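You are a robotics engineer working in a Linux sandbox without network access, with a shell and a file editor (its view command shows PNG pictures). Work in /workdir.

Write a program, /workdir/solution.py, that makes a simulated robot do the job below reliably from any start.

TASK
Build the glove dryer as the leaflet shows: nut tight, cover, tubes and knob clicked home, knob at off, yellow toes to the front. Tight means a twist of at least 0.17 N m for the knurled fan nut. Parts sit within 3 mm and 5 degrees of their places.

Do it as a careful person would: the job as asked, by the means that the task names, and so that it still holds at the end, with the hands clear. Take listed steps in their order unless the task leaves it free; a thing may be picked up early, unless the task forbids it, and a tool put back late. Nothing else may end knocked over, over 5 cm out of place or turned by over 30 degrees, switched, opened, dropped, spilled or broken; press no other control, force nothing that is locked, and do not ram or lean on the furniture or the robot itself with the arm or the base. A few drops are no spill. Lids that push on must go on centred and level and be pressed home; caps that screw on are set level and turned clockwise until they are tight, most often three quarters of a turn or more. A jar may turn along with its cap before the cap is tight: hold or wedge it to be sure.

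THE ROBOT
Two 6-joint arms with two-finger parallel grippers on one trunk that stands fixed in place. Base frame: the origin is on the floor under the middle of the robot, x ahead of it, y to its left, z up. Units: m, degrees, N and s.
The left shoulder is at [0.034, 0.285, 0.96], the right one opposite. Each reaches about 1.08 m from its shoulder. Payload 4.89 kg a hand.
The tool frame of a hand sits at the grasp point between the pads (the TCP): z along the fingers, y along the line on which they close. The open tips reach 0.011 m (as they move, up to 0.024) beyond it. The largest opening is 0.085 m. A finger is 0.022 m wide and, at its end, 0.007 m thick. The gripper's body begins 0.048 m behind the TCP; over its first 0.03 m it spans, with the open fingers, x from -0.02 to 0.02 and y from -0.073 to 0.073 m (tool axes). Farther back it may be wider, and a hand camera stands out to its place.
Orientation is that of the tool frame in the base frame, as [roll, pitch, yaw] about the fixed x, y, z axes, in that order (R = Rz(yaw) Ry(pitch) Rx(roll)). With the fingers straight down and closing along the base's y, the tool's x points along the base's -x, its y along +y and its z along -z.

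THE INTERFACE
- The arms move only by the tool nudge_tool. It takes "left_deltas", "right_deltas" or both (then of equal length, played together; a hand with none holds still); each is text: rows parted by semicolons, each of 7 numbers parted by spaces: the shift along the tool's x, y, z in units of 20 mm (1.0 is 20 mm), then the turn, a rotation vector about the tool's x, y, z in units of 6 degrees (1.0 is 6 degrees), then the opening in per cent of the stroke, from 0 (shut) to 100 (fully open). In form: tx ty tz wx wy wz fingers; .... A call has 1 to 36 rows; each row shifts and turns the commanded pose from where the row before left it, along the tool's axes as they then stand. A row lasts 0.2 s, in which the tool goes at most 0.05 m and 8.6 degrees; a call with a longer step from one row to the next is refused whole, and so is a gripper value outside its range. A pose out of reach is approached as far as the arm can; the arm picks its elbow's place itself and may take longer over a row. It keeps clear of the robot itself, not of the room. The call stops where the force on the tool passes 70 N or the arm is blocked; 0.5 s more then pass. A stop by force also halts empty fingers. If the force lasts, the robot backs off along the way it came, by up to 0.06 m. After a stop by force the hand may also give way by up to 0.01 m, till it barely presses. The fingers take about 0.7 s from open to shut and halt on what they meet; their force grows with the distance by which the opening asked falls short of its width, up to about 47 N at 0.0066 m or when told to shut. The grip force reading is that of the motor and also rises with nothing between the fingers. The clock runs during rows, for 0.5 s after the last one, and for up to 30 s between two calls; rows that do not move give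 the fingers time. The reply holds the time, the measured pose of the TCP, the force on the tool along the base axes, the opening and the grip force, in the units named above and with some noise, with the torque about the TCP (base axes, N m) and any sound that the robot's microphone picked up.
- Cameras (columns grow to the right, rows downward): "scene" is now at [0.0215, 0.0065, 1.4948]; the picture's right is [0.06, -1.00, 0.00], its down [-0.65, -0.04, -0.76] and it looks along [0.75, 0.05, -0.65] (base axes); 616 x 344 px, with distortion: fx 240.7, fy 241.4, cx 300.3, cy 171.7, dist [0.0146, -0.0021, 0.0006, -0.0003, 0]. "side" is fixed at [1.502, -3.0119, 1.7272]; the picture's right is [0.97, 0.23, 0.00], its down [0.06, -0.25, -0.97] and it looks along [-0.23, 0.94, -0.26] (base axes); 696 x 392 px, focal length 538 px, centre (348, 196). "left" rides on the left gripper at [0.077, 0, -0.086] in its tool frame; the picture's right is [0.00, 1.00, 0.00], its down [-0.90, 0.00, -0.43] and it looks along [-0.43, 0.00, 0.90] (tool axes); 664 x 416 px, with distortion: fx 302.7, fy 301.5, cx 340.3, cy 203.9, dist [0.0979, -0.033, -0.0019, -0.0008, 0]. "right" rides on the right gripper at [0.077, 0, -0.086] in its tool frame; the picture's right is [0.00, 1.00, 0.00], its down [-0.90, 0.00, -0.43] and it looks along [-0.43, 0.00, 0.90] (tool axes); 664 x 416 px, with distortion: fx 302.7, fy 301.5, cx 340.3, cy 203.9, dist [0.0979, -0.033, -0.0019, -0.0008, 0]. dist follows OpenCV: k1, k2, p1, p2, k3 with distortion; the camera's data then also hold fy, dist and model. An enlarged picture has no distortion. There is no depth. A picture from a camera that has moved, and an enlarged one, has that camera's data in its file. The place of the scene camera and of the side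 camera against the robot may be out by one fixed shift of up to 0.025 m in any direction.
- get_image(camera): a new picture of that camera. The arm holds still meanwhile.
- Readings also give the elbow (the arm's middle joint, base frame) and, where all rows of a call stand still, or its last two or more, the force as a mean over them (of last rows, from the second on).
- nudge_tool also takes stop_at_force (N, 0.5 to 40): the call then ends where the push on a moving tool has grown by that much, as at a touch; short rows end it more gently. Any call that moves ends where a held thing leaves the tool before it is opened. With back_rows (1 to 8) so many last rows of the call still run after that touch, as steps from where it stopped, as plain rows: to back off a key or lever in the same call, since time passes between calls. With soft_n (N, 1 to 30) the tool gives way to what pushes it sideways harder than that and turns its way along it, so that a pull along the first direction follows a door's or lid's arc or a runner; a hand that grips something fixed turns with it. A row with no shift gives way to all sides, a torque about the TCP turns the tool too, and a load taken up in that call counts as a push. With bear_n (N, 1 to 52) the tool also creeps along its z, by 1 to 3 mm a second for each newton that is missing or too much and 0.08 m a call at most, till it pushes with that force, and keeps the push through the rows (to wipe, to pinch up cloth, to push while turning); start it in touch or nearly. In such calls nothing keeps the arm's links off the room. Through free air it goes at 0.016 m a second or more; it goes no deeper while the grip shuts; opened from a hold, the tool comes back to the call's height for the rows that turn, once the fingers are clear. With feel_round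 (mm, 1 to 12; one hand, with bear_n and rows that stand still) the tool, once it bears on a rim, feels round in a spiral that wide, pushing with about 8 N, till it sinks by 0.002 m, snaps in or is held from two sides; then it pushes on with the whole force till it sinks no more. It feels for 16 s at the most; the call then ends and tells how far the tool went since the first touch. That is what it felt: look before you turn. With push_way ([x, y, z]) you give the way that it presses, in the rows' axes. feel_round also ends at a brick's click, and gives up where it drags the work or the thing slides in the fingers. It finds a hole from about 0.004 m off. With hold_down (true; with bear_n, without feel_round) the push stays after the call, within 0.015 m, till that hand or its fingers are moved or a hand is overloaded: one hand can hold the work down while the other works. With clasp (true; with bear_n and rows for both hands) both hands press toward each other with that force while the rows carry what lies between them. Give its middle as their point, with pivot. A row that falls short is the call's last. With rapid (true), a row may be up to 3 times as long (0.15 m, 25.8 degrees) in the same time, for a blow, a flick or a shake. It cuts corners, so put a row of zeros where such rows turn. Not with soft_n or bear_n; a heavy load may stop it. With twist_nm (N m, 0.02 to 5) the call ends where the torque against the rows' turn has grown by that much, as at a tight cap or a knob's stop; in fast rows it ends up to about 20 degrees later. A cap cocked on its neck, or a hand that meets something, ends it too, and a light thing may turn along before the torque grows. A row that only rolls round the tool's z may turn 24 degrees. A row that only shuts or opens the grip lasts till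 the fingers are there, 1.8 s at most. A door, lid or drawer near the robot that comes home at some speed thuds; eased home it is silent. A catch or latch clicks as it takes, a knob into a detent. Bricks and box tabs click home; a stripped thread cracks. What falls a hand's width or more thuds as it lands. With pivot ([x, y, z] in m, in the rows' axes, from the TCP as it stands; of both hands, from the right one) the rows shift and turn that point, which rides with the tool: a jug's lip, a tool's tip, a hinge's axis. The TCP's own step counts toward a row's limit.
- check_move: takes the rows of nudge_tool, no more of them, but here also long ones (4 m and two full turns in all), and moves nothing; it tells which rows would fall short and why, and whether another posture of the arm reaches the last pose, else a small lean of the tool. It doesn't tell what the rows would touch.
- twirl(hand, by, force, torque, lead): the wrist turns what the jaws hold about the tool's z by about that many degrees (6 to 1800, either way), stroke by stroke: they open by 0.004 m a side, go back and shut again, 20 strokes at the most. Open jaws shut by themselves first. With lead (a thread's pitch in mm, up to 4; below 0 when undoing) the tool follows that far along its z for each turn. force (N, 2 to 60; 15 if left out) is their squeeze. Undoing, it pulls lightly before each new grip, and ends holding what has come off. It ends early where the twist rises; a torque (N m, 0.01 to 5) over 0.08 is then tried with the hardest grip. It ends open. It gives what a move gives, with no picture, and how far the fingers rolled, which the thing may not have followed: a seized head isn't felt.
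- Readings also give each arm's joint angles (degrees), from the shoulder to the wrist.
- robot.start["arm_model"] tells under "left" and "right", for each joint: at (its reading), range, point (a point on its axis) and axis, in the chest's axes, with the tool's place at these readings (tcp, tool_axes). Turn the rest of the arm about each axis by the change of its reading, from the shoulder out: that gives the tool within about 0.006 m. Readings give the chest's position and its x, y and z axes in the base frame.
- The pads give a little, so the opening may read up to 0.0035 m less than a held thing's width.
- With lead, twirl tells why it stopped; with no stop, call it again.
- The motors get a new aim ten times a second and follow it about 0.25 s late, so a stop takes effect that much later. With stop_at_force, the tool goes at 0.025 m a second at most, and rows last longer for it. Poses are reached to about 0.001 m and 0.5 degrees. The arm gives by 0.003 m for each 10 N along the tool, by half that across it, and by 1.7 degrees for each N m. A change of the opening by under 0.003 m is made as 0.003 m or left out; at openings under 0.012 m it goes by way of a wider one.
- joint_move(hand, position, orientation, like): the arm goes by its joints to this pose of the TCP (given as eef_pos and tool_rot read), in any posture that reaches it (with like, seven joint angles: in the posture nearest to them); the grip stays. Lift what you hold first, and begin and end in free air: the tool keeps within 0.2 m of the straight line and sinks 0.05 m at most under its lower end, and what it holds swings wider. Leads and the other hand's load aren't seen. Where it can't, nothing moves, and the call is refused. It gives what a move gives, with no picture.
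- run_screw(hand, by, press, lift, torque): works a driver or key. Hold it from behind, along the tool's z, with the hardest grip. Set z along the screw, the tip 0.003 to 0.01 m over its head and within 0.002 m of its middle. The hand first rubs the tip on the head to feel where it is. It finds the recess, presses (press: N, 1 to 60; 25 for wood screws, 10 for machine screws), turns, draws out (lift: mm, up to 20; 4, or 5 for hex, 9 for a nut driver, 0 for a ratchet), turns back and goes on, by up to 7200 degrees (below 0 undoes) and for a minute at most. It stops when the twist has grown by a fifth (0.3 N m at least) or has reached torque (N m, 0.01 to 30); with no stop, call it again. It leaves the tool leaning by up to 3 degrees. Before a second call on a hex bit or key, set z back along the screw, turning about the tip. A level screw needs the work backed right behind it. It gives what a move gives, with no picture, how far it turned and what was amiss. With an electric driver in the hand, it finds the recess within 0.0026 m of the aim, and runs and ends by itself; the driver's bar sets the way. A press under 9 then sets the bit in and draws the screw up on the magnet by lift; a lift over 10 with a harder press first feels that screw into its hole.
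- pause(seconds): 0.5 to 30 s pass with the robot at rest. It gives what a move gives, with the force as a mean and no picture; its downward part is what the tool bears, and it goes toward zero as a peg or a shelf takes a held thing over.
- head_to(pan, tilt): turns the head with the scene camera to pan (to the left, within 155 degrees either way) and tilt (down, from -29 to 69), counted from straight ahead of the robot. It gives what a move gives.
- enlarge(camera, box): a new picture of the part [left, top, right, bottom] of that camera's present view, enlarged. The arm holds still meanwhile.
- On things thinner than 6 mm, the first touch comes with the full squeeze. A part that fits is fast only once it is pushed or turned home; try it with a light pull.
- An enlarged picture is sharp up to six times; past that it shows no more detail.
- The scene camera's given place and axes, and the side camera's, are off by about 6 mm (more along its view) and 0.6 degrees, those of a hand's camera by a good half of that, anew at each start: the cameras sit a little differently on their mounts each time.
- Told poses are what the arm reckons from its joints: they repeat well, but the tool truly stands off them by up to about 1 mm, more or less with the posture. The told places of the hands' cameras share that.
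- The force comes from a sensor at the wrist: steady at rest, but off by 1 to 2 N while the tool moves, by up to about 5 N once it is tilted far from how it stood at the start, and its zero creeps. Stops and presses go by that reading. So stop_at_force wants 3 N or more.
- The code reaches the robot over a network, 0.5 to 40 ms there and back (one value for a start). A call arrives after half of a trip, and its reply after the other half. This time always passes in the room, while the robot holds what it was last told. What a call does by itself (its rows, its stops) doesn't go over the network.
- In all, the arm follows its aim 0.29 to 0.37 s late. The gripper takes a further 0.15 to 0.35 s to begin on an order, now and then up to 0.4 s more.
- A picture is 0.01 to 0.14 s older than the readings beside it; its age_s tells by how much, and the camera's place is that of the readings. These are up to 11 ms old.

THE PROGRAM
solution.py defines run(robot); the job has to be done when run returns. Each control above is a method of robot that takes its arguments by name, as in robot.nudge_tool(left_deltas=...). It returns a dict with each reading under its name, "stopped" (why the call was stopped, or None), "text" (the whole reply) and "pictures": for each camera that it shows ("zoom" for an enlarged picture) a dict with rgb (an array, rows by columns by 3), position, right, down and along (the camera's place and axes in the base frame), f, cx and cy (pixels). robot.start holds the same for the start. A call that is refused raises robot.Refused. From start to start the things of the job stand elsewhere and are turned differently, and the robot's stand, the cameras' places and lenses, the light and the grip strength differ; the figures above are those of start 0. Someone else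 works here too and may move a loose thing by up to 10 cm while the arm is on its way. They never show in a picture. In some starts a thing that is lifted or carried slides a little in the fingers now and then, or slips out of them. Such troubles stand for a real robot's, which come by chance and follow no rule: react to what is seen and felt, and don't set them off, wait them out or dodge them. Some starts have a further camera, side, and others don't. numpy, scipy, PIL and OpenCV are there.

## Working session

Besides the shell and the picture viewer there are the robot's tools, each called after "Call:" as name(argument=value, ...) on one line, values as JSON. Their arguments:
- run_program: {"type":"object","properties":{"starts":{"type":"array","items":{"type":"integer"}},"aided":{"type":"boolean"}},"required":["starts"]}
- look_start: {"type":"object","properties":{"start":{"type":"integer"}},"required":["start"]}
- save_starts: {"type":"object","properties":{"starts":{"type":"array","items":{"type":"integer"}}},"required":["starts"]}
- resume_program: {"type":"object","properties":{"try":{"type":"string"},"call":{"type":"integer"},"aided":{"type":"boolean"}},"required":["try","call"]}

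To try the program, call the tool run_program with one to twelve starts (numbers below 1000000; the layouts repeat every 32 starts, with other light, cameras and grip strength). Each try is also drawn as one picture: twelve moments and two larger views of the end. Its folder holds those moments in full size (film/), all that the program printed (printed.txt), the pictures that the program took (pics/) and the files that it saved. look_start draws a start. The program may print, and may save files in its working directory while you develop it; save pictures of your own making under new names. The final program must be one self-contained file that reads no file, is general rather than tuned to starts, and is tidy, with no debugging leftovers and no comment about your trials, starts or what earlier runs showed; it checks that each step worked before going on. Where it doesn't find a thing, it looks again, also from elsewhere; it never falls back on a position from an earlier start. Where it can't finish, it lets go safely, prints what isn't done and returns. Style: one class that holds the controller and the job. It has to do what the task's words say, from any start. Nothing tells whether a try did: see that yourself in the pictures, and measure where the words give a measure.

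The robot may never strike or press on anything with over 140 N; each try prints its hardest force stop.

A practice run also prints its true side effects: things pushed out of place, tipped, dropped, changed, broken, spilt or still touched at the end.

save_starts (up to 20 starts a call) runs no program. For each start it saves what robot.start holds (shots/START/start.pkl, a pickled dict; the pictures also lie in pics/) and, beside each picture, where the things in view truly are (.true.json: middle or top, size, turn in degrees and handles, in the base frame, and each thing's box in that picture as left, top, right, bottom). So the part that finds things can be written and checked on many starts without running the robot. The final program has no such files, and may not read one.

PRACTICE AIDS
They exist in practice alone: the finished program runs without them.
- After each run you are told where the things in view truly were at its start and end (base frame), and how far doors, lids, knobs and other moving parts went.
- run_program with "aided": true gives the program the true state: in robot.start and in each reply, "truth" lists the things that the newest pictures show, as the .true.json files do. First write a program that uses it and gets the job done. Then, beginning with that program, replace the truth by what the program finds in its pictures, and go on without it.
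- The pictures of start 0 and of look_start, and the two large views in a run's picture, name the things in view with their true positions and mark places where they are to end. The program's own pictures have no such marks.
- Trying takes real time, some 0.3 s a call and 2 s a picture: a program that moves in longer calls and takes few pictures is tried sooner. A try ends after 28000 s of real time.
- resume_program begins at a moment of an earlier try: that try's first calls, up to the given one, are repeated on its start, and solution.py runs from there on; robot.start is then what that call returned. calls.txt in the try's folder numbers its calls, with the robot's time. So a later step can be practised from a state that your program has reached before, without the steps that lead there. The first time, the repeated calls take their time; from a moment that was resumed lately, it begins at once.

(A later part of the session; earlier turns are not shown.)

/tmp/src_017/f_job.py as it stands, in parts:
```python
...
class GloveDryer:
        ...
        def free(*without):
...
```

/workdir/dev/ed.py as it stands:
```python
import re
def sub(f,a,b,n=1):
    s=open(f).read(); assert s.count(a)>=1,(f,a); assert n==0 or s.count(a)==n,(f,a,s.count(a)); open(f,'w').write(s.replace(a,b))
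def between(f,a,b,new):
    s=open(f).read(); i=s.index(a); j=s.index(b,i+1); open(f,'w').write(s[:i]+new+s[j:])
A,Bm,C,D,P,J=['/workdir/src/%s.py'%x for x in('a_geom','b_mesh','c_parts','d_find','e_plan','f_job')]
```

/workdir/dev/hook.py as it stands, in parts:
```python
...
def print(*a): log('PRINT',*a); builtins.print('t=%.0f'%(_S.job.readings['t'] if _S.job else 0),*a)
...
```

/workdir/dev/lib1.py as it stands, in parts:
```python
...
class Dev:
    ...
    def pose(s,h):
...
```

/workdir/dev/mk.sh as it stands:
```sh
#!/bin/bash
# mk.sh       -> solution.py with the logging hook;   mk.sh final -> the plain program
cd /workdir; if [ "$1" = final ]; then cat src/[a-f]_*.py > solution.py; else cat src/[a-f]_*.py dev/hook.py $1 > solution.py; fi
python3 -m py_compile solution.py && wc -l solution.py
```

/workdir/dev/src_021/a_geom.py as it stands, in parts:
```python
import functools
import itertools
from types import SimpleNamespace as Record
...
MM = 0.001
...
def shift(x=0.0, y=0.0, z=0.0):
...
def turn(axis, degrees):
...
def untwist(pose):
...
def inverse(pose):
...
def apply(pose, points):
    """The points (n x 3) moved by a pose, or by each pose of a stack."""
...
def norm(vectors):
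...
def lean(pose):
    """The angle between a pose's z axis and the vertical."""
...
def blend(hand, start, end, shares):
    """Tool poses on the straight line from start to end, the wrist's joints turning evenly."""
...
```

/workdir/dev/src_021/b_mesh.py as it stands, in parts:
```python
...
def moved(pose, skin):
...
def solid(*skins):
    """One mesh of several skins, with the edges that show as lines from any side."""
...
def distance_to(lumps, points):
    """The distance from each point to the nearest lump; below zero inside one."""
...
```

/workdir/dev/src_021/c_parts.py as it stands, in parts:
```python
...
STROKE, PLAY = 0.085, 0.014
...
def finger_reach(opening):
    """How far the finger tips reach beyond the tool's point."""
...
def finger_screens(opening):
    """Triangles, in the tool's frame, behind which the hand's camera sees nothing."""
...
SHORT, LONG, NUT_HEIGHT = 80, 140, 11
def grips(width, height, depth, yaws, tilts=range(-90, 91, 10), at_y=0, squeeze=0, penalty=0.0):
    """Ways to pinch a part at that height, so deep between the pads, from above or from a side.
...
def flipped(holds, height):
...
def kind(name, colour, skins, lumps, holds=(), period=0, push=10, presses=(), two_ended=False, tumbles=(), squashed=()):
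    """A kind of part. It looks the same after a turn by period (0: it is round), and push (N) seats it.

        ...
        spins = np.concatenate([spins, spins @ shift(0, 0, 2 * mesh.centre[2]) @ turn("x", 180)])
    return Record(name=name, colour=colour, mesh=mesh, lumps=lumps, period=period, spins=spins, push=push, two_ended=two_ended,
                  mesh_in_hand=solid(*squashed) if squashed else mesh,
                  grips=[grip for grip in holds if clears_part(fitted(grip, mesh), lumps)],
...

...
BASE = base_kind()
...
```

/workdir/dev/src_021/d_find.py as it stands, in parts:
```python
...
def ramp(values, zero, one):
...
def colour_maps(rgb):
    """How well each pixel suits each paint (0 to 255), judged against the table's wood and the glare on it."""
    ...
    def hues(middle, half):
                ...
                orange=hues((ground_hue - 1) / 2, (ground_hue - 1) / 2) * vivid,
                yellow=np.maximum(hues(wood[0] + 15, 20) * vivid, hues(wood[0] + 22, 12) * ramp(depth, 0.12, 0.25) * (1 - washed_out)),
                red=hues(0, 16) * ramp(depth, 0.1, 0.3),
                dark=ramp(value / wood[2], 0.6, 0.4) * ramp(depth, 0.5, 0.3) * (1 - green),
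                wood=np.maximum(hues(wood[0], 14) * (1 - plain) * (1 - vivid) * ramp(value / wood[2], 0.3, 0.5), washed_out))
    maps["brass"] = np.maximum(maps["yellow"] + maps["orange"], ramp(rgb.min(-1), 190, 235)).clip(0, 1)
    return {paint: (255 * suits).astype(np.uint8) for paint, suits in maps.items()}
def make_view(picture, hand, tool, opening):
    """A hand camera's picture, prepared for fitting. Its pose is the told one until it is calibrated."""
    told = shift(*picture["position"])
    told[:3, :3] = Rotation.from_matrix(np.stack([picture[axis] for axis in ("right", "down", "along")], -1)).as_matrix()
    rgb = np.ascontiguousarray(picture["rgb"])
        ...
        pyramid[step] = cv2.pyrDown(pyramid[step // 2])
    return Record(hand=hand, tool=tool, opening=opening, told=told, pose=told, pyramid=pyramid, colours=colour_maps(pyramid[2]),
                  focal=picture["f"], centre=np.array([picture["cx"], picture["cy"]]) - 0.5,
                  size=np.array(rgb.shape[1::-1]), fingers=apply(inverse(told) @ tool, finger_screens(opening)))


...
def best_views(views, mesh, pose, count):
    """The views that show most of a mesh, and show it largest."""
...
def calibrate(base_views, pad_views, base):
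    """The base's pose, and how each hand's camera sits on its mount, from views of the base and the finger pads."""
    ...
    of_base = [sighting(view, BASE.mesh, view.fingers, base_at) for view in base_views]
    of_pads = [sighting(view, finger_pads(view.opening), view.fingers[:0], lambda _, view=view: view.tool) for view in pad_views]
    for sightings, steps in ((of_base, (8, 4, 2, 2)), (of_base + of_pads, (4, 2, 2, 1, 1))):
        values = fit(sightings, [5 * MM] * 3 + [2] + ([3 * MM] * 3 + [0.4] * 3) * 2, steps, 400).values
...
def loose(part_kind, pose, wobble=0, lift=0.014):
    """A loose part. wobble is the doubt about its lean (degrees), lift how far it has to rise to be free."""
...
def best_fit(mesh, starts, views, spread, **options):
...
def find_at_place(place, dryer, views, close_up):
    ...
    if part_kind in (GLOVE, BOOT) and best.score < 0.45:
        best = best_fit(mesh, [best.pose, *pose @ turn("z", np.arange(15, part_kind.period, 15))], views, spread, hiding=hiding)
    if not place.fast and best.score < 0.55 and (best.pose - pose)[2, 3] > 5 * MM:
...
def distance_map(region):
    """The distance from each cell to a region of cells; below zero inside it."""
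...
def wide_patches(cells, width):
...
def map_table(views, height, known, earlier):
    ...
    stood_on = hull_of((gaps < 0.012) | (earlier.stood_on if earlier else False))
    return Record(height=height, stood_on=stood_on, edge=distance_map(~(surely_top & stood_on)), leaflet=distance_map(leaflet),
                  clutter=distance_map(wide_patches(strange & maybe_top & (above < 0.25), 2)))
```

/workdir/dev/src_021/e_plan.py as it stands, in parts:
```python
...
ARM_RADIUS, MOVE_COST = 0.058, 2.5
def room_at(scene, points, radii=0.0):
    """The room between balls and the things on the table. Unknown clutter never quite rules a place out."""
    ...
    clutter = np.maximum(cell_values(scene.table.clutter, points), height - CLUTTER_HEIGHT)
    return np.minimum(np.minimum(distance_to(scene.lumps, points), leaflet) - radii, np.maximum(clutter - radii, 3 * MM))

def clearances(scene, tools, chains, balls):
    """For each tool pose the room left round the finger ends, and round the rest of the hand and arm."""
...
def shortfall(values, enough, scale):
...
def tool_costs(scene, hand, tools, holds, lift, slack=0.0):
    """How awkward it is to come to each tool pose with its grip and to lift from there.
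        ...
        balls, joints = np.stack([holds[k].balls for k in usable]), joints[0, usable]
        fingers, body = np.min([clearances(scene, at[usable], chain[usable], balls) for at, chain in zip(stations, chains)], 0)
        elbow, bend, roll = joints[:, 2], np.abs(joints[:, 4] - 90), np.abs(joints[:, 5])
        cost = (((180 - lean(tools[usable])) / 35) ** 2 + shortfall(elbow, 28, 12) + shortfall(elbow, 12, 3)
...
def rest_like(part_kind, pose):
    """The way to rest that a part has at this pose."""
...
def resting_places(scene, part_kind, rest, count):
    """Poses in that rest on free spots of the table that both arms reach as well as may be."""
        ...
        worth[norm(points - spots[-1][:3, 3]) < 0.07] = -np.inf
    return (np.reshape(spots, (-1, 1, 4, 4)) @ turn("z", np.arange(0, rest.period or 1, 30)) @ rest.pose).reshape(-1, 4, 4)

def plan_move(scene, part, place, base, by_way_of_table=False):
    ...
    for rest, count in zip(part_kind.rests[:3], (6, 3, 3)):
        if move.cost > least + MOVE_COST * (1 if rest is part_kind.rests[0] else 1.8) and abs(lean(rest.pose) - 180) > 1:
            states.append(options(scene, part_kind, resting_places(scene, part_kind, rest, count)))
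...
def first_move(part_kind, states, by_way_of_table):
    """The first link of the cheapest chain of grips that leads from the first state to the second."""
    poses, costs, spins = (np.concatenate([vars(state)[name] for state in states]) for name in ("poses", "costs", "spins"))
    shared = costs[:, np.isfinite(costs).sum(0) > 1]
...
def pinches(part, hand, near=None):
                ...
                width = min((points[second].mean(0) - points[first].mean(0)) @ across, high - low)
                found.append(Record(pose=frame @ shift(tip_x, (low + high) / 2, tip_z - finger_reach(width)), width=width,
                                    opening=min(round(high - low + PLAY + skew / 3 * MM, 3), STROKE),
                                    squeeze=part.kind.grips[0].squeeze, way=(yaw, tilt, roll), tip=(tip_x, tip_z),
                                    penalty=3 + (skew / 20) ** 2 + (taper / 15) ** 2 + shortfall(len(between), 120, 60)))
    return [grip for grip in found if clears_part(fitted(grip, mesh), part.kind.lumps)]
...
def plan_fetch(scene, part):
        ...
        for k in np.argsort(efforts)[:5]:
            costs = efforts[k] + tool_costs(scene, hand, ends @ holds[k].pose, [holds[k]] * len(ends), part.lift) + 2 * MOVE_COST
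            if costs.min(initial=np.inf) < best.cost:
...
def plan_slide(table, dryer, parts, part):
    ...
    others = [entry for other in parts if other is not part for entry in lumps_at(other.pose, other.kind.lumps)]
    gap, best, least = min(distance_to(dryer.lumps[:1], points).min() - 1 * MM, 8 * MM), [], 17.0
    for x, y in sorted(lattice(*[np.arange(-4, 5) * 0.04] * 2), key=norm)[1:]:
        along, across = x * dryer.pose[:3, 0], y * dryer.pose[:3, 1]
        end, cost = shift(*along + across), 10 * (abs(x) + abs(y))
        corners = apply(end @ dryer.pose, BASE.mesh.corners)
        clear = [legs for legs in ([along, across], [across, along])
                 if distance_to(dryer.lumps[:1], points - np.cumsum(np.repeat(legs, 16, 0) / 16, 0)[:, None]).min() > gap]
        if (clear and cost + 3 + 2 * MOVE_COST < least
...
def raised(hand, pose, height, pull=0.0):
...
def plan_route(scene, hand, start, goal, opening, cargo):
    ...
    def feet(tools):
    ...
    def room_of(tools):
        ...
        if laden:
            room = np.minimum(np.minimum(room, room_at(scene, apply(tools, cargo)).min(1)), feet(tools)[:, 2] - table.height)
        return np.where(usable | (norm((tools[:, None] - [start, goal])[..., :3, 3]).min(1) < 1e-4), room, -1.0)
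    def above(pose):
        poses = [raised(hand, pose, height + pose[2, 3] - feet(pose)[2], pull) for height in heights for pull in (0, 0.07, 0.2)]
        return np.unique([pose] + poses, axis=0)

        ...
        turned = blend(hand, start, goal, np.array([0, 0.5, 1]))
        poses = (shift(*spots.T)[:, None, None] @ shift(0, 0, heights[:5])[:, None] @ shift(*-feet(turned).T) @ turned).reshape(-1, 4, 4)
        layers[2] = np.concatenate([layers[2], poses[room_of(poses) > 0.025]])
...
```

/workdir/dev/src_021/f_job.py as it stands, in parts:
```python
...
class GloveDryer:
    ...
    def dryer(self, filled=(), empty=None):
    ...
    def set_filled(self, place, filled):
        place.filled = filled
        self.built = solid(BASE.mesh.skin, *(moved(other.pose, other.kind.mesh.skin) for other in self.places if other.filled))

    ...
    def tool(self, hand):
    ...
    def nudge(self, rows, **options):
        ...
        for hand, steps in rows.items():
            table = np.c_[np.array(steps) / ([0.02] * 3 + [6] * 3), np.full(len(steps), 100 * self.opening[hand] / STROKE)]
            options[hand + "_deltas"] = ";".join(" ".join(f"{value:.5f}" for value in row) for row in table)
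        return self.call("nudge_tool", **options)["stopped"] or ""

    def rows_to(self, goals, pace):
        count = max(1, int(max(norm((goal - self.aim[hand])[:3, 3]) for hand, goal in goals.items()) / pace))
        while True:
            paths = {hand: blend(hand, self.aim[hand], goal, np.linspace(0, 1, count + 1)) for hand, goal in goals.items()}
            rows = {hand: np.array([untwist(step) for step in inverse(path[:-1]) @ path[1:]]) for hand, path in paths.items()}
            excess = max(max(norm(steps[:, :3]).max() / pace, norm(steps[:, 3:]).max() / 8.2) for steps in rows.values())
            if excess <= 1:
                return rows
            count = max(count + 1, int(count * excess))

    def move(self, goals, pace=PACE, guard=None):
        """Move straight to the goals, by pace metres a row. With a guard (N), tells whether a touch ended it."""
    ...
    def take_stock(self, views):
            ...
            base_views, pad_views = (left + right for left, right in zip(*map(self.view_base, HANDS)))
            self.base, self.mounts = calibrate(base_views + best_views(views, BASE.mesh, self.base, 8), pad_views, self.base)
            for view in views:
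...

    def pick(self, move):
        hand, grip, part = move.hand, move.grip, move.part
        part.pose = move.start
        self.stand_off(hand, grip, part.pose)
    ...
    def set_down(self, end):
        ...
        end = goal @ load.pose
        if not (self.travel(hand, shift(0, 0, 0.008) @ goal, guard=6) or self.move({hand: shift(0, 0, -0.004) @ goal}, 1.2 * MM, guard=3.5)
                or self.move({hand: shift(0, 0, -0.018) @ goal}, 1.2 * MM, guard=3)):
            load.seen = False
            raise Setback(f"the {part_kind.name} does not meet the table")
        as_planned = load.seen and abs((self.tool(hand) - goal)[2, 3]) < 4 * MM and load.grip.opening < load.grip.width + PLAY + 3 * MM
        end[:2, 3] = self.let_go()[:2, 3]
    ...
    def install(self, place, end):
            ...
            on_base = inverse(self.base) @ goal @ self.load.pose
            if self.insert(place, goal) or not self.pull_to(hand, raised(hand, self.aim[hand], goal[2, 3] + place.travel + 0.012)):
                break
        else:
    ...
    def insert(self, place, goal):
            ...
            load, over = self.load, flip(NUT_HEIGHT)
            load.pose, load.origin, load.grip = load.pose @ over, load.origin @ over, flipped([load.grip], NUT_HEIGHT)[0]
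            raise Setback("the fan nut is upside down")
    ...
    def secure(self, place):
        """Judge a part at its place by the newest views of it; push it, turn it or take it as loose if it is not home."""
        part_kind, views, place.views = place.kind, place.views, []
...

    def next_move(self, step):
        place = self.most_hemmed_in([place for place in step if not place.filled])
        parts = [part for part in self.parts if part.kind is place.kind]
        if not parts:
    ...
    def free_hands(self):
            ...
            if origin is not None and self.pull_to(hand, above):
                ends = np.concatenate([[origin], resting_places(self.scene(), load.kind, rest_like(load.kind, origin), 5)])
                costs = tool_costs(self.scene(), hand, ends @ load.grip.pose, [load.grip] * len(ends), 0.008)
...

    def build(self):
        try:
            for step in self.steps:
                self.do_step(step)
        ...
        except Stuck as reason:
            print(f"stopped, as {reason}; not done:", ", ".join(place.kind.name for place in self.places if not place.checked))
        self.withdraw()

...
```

```bash
cd /workdir && python3 - <<'EOF'
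exec(open('/workdir/dev/ed.py').read())
sub(C,'''    return Record(name=name, colour=colour, mesh=mesh, lumps=lumps, period=period, spins=spins, push=push, two_ended=two_ended,
                  mesh_in_hand=solid(*squashed) if squashed else mesh,''',
'''    return Record(name=name, colour=colour, mesh=mesh, lumps=lumps, period=period, spins=spins, push=push,
                  two_ended=two_ended, mesh_in_hand=solid(*squashed) if squashed else mesh,''')
sub(D,'''                yellow=np.maximum(hues(wood[0] + 15, 20) * vivid, hues(wood[0] + 22, 12) * ramp(depth, 0.12, 0.25) * (1 - washed_out)),''',
'''                yellow=np.maximum(hues(wood[0] + 15, 20) * vivid,
                                  hues(wood[0] + 22, 12) * ramp(depth, 0.12, 0.25) * (1 - washed_out)),''')
sub(D,'''                wood=np.maximum(hues(wood[0], 14) * (1 - plain) * (1 - vivid) * ramp(value / wood[2], 0.3, 0.5), washed_out))''',
'''                wood=np.maximum(hues(wood[0], 14) * (1 - plain) * (1 - vivid) * ramp(value / wood[2], 0.3, 0.5),
                                washed_out))''')
sub(D,'''    told = shift(*picture["position"])
    told[:3, :3] = Rotation.from_matrix(np.stack([picture[axis] for axis in ("right", "down", "along")], -1)).as_matrix()''',
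'''    told, axes = shift(*picture["position"]), np.stack([picture[axis] for axis in ("right", "down", "along")], -1)
    told[:3, :3] = Rotation.from_matrix(axes).as_matrix()''')
sub(D,'''    return Record(hand=hand, tool=tool, opening=opening, told=told, pose=told, pyramid=pyramid, colours=colour_maps(pyramid[2]),
                  focal=picture["f"], centre=np.array([picture["cx"], picture["cy"]]) - 0.5,
                  size=np.array(rgb.shape[1::-1]), fingers=apply(inverse(told) @ tool, finger_screens(opening)))''',
'''    return Record(hand=hand, tool=tool, opening=opening, told=told, pose=told,
                  pyramid=pyramid, colours=colour_maps(pyramid[2]), size=np.array(rgb.shape[1::-1]),
                  focal=picture["f"], centre=np.array([picture["cx"], picture["cy"]]) - 0.5,
                  fingers=apply(inverse(told) @ tool, finger_screens(opening)))''')
sub(D,'''lambda _, view=view: view.tool) for view in pad_views]''','''lambda _, view=view: view.tool)
               for view in pad_views]''')
sub(D,'''        best = best_fit(mesh, [best.pose, *pose @ turn("z", np.arange(15, part_kind.period, 15))], views, spread, hiding=hiding)''',
'''        turned = pose @ turn("z", np.arange(15, part_kind.period, 15))
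        best = best_fit(mesh, [best.pose, *turned], views, spread, hiding=hiding)''')
sub(D,'''    return Record(height=height, stood_on=stood_on, edge=distance_map(~(surely_top & stood_on)), leaflet=distance_map(leaflet),
                  clutter=distance_map(wide_patches(strange & maybe_top & (above < 0.25), 2)))''',
'''    clutter = wide_patches(strange & maybe_top & (above < 0.25), 2)
    return Record(height=height, stood_on=stood_on, edge=distance_map(~(surely_top & stood_on)),
                  leaflet=distance_map(leaflet), clutter=distance_map(clutter))''')
sub(P,'''    return np.minimum(np.minimum(distance_to(scene.lumps, points), leaflet) - radii, np.maximum(clutter - radii, 3 * MM))''',
'''    known = np.minimum(distance_to(scene.lumps, points), leaflet)
    return np.minimum(known - radii, np.maximum(clutter - radii, 3 * MM))''')
sub(P,'''        fingers, body = np.min([clearances(scene, at[usable], chain[usable], balls) for at, chain in zip(stations, chains)], 0)''',
'''        fingers, body = np.min([clearances(scene, at[usable], chain[usable], balls)
                                for at, chain in zip(stations, chains)], 0)''')
sub(P,'''    return (np.reshape(spots, (-1, 1, 4, 4)) @ turn("z", np.arange(0, rest.period or 1, 30)) @ rest.pose).reshape(-1, 4, 4)''',
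'''    turns = turn("z", np.arange(0, rest.period or 1, 30))
    return (np.reshape(spots, (-1, 1, 4, 4)) @ turns @ rest.pose).reshape(-1, 4, 4)''')
sub(P,'''        if move.cost > least + MOVE_COST * (1 if rest is part_kind.rests[0] else 1.8) and abs(lean(rest.pose) - 180) > 1:''',
'''        detour = MOVE_COST * (1 if rest is part_kind.rests[0] else 1.8)
        if move.cost > least + detour and abs(lean(rest.pose) - 180) > 1:''')
sub(P,'''    poses, costs, spins = (np.concatenate([vars(state)[name] for state in states]) for name in ("poses", "costs", "spins"))''',
'''    poses, costs, spins = map(np.concatenate, zip(*((state.poses, state.costs, state.spins) for state in states)))''')
sub(P,'''                found.append(Record(pose=frame @ shift(tip_x, (low + high) / 2, tip_z - finger_reach(width)), width=width,
                                    opening=min(round(high - low + PLAY + skew / 3 * MM, 3), STROKE),
                                    squeeze=part.kind.grips[0].squeeze, way=(yaw, tilt, roll), tip=(tip_x, tip_z),
                                    penalty=3 + (skew / 20) ** 2 + (taper / 15) ** 2 + shortfall(len(between), 120, 60)))''',
'''                penalty = 3 + (skew / 20) ** 2 + (taper / 15) ** 2 + shortfall(len(between), 120, 60)
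                found.append(Record(pose=frame @ shift(tip_x, (low + high) / 2, tip_z - finger_reach(width)),
                                    width=width, opening=min(round(high - low + PLAY + skew / 3 * MM, 3), STROKE),
                                    squeeze=part.kind.grips[0].squeeze, penalty=penalty,
                                    way=(yaw, tilt, roll), tip=(tip_x, tip_z)))''')
sub(P,'''            costs = efforts[k] + tool_costs(scene, hand, ends @ holds[k].pose, [holds[k]] * len(ends), part.lift) + 2 * MOVE_COST''',
'''            setting_down = tool_costs(scene, hand, ends @ holds[k].pose, [holds[k]] * len(ends), part.lift)
            costs = efforts[k] + setting_down + 2 * MOVE_COST''')
sub(P,'''    gap, best, least = min(distance_to(dryer.lumps[:1], points).min() - 1 * MM, 8 * MM), [], 17.0
''','''    gap, best, least = min(distance_to(dryer.lumps[:1], points).min() - 1 * MM, 8 * MM), [], 17.0

    def is_clear(legs):
        path = np.cumsum(np.repeat(legs, 16, 0) / 16, 0)
        return distance_to(dryer.lumps[:1], points - path[:, None]).min() > gap

''')
sub(P,'''        clear = [legs for legs in ([along, across], [across, along])
                 if distance_to(dryer.lumps[:1], points - np.cumsum(np.repeat(legs, 16, 0) / 16, 0)[:, None]).min() > gap]''',
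'''        clear = [legs for legs in ([along, across], [across, along]) if is_clear(legs)]''')
sub(P,'''            room = np.minimum(np.minimum(room, room_at(scene, apply(tools, cargo)).min(1)), feet(tools)[:, 2] - table.height)''',
'''            room = np.min([room, room_at(scene, apply(tools, cargo)).min(1), feet(tools)[:, 2] - table.height], 0)''')
sub(P,'''        poses = [raised(hand, pose, height + pose[2, 3] - feet(pose)[2], pull) for height in heights for pull in (0, 0.07, 0.2)]''',
'''        poses = [raised(hand, pose, height + pose[2, 3] - feet(pose)[2], pull)
                 for height in heights for pull in (0, 0.07, 0.2)]''')
sub(P,'''        poses = (shift(*spots.T)[:, None, None] @ shift(0, 0, heights[:5])[:, None] @ shift(*-feet(turned).T) @ turned).reshape(-1, 4, 4)''',
'''        waypoints = shift(*spots.T)[:, None, None] @ shift(0, 0, heights[:5])[:, None]
        poses = (waypoints @ shift(*-feet(turned).T) @ turned).reshape(-1, 4, 4)''')
sub(J,'''        self.built = solid(BASE.mesh.skin, *(moved(other.pose, other.kind.mesh.skin) for other in self.places if other.filled))''',
'''        skins = [moved(other.pose, other.kind.mesh.skin) for other in self.places if other.filled]
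        self.built = solid(BASE.mesh.skin, *skins)''')
sub(J,'''            table = np.c_[np.array(steps) / ([0.02] * 3 + [6] * 3), np.full(len(steps), 100 * self.opening[hand] / STROKE)]
''','''            fingers = np.full(len(steps), 100 * self.opening[hand] / STROKE)
            table = np.c_[np.array(steps) / ([0.02] * 3 + [6] * 3), fingers]
''')
sub(J,'''    def rows_to(self, goals, pace):
        count = max(1, int(max(norm((goal - self.aim[hand])[:3, 3]) for hand, goal in goals.items()) / pace))
        while True:
            paths = {hand: blend(hand, self.aim[hand], goal, np.linspace(0, 1, count + 1)) for hand, goal in goals.items()}
            rows = {hand: np.array([untwist(step) for step in inverse(path[:-1]) @ path[1:]]) for hand, path in paths.items()}
            excess = max(max(norm(steps[:, :3]).max() / pace, norm(steps[:, 3:]).max() / 8.2) for steps in rows.values())
''','''    def rows_to(self, goals, pace):
        """For each hand equally many rows that lead to its goal, none of them too long."""
        count = max(1, int(max(norm((goal - self.aim[hand])[:3, 3]) for hand, goal in goals.items()) / pace))
        while True:
            rows = {}
            for hand, goal in goals.items():
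                path = blend(hand, self.aim[hand], goal, np.linspace(0, 1, count + 1))
                rows[hand] = np.array([untwist(step) for step in inverse(path[:-1]) @ path[1:]])
            steps = np.concatenate(list(rows.values()))
            excess = max(norm(steps[:, :3]).max() / pace, norm(steps[:, 3:]).max() / 8.2)
''')
sub(J,'''            self.base, self.mounts = calibrate(base_views + best_views(views, BASE.mesh, self.base, 8), pad_views, self.base)''',
'''            base_views += best_views(views, BASE.mesh, self.base, 8)
            self.base, self.mounts = calibrate(base_views, pad_views, self.base)''')
sub(J,'''        if not (self.travel(hand, shift(0, 0, 0.008) @ goal, guard=6) or self.move({hand: shift(0, 0, -0.004) @ goal}, 1.2 * MM, guard=3.5)
''','''        if not (self.travel(hand, shift(0, 0, 0.008) @ goal, guard=6)
                or self.move({hand: shift(0, 0, -0.004) @ goal}, 1.2 * MM, guard=3.5)
''')
sub(J,'''        as_planned = load.seen and abs((self.tool(hand) - goal)[2, 3]) < 4 * MM and load.grip.opening < load.grip.width + PLAY + 3 * MM''',
'''        as_planned = (load.seen and abs((self.tool(hand) - goal)[2, 3]) < 4 * MM
                      and load.grip.opening < load.grip.width + PLAY + 3 * MM)''')
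sub(J,'''            if self.insert(place, goal) or not self.pull_to(hand, raised(hand, self.aim[hand], goal[2, 3] + place.travel + 0.012)):
                break''','''            free_at = goal[2, 3] + place.travel + 0.012
            if self.insert(place, goal) or not self.pull_to(hand, raised(hand, self.aim[hand], free_at)):
                break''')
sub(J,'''            load.pose, load.origin, load.grip = load.pose @ over, load.origin @ over, flipped([load.grip], NUT_HEIGHT)[0]''',
'''            load.pose, load.origin = load.pose @ over, load.origin @ over
            load.grip = flipped([load.grip], NUT_HEIGHT)[0]''')
sub(J,'''"""Judge a part at its place by the newest views of it; push it, turn it or take it as loose if it is not home."""''',
'''"""Judge a part at its place by its newest views; if it is not home, push it, turn it or take it as loose."""''')
sub(J,'''                ends = np.concatenate([[origin], resting_places(self.scene(), load.kind, rest_like(load.kind, origin), 5)])''',
'''                elsewhere = resting_places(self.scene(), load.kind, rest_like(load.kind, origin), 5)
                ends = np.concatenate([[origin], elsewhere])''')
sub(J,'''            print(f"stopped, as {reason}; not done:", ", ".join(place.kind.name for place in self.places if not place.checked))
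        self.withdraw()''','''            not_done = [place.kind.name for place in self.places if not place.checked]
            print(f"stopped, as {reason}; not done:", ", ".join(not_done))
        finally:
            self.withdraw()''')
sub(J,'''    def build(self):
''','''    def build(self):
        """Do the leaflet's steps in their order, check the whole, and leave the hands clear."""
''')
sub(J,'''    def pick(self, move):
''','''    def pick(self, move):
        """Look at a part from close by, take it and lift it free. One that will not lift off its place is built in."""
''')
sub(J,'''    def next_move(self, step):
''','''    def next_move(self, step):
        """The move that best serves to fill one more place of this step."""
''')
sub(A,'''import functools
''','''"""Builds the glove dryer as its leaflet shows.

The hand cameras survey the table, and meshes of the parts are fitted to the pictures. Each part is then
picked with a planned grip, measured in the fingers, lowered into its place by feel, seated, and checked.
"""
import functools
''')
EOF
awk 'length>120{print FILENAME":"FNR": "$0}' src/*.py | cut -c1-190; dev/mk.sh final; sed -n 1,25p dev/t_job.py
```

```text
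2112 solution.py
exec(open('/workdir/dev/t_plan.py').read().rsplit("if __name__",1)[0])
def job(B,P,T,filled=()):
    j=GloveDryer.__new__(GloveDryer); j.steps=leaflet_steps(); j.places=[p for st in j.steps for p in st]; j.base=B; j.table=T; j.load=None; j.built=BASE.mesh; j.cover=j.places[3]; j.slides=[np.zeros(3)]
    j.parts=P
    for p,f in zip(j.places,filled): p.filled=f
    return j
def settle_on(B,k,p):
    p=p.copy(); p[2,3]+=B[2,3]-apply(p,k.mesh.corners)[:,2].min(); return loose(k,p)
def loadany(a):
    if '_' not in a:
        B,P,T=load(int(a)); return B,[settle_on(B,p.kind,p.pose) for p in P],T
    d=pickle.load(open(sorted(glob.glob('/workdir/runs/%s/v/state*.pkl'%a))[0],'rb')); return d['base'],[loose(K[n],p) for n,p in d['parts']],d.get('table') or pickle.load(open('/workdir/runs/%s/v/%s'%(a,d['tablefile']),'rb'))
def dry(s,B,P,T,routes=True,filled=(),only=None):
    j=job(B,P,T,filled)
    aim={h:as_right_arm(h,PARKED) for h in HANDS}; out=[]; t=time.process_time(); n=0
    for step in j.steps:
        for _ in range(16):
            if all(p.filled for p in step): break
            j.cover.fast=j.cover.filled; t0=time.process_time(); legs=j.needed_slide(step)
            if legs:
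                out.append('SLIDE %s after %d (%.0fs)'%(np.round(legs,3).tolist(),sum(p.filled for p in j.places),time.process_time()-t0)); j.slides+=legs; B=j.base=shift(*sum(legs))@j.base; continue
            try: m=j.next_move(step)
            except Setback as e:
                pl=j.most_hemmed_in([q for q in step if not q.filled]); c=[p for p in j.parts if p.kind is pl.kind]
                out.append('\n  FAIL %s site %.1f %s\n'%(pl.kind.name,site_options(j.scene(),pl,B).costs.min(),[(apply(p.pose,[p.kind.mesh.centre])[0,:2].round(2),round(heading(p.pose[:3,2 if 80<lean(p.pose)<100 else 0])),round(options(j.scene(p),p.kind,p.pose[None]).costs.min(),1)) for p in c])); pl.filled=True
```

```bash
cd /workdir && (timeout 280 python3 dev/t_job.py 130 2>&1 | tail -5 | cut -c1-900) & (cd /workdir && timeout 280 python3 dev/t_find.py 128 2>&1 | tail -4 | cut -c1-400); wait; cd /workdir; git status 2>/dev/null | head -1; dev/mk.sh final; grep -c "hook\|truth\|pickle" solution.py
```

```text
  File "/workdir/dev/t_find.py", line 7, in <module>
    V=loadviews(glob.glob('/workdir/runs/0*_start%d'%s)[0].split('/')[-1]); SV=[v for v in V if v.tag=='survey']; t=time.process_time(); C.clear()
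  File "<string>", line 10, in loadviews
FileNotFoundError: [Errno 2] No such file or directory: '/workdir/runs/013_start128/views.pkl'
130 moves 20 t 68 SLIDE [[-0.085, -0.085, 0.0], [-0.028, 0.028, -0.0]] after 6 (4s), boot~ w44 R20:0>20:0, long_ w35 R37:2>37:1, shor w36 R20:2>70:4, BACK True
2112 solution.py
0
```

```bash
cd /workdir && python3 - <<'EOF'
import pickle,numpy as np,importlib.util
def load(text):
    g={}; exec(text,g); return g
new=load(open('solution.py').read()); import glob
old=load(''.join(open(f).read() for f in sorted(glob.glob('dev/src_021/*.py'))))
s=pickle.load(open('shots/0/start.pkl','rb')); p=s['pictures']['left']
a,b=(g['make_view'](p,'left',np.eye(4),.08) for g in (old,new))
print(sorted(vars(a))==sorted(vars(b)), all(np.array_equal(a.colours[k],b.colours[k]) for k in a.colours), np.allclose(a.pose,b.pose), np.allclose(a.fingers,b.fingers), a.size,b.size)
class R: start=s
ja,jb=old['GloveDryer'](R),new['GloveDryer'](R)
goals={h:new['as_right_arm'](h,new['PARKED']) for h in new['HANDS']}
ra,rb=ja.rows_to(goals,.045),jb.rows_to(goals,.045); print([np.allclose(ra[h],rb[h]) for h in ra],len(ra['left']))
EOF
```

```text
True True True True [664 416] [664 416]
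[True, True] 8
```

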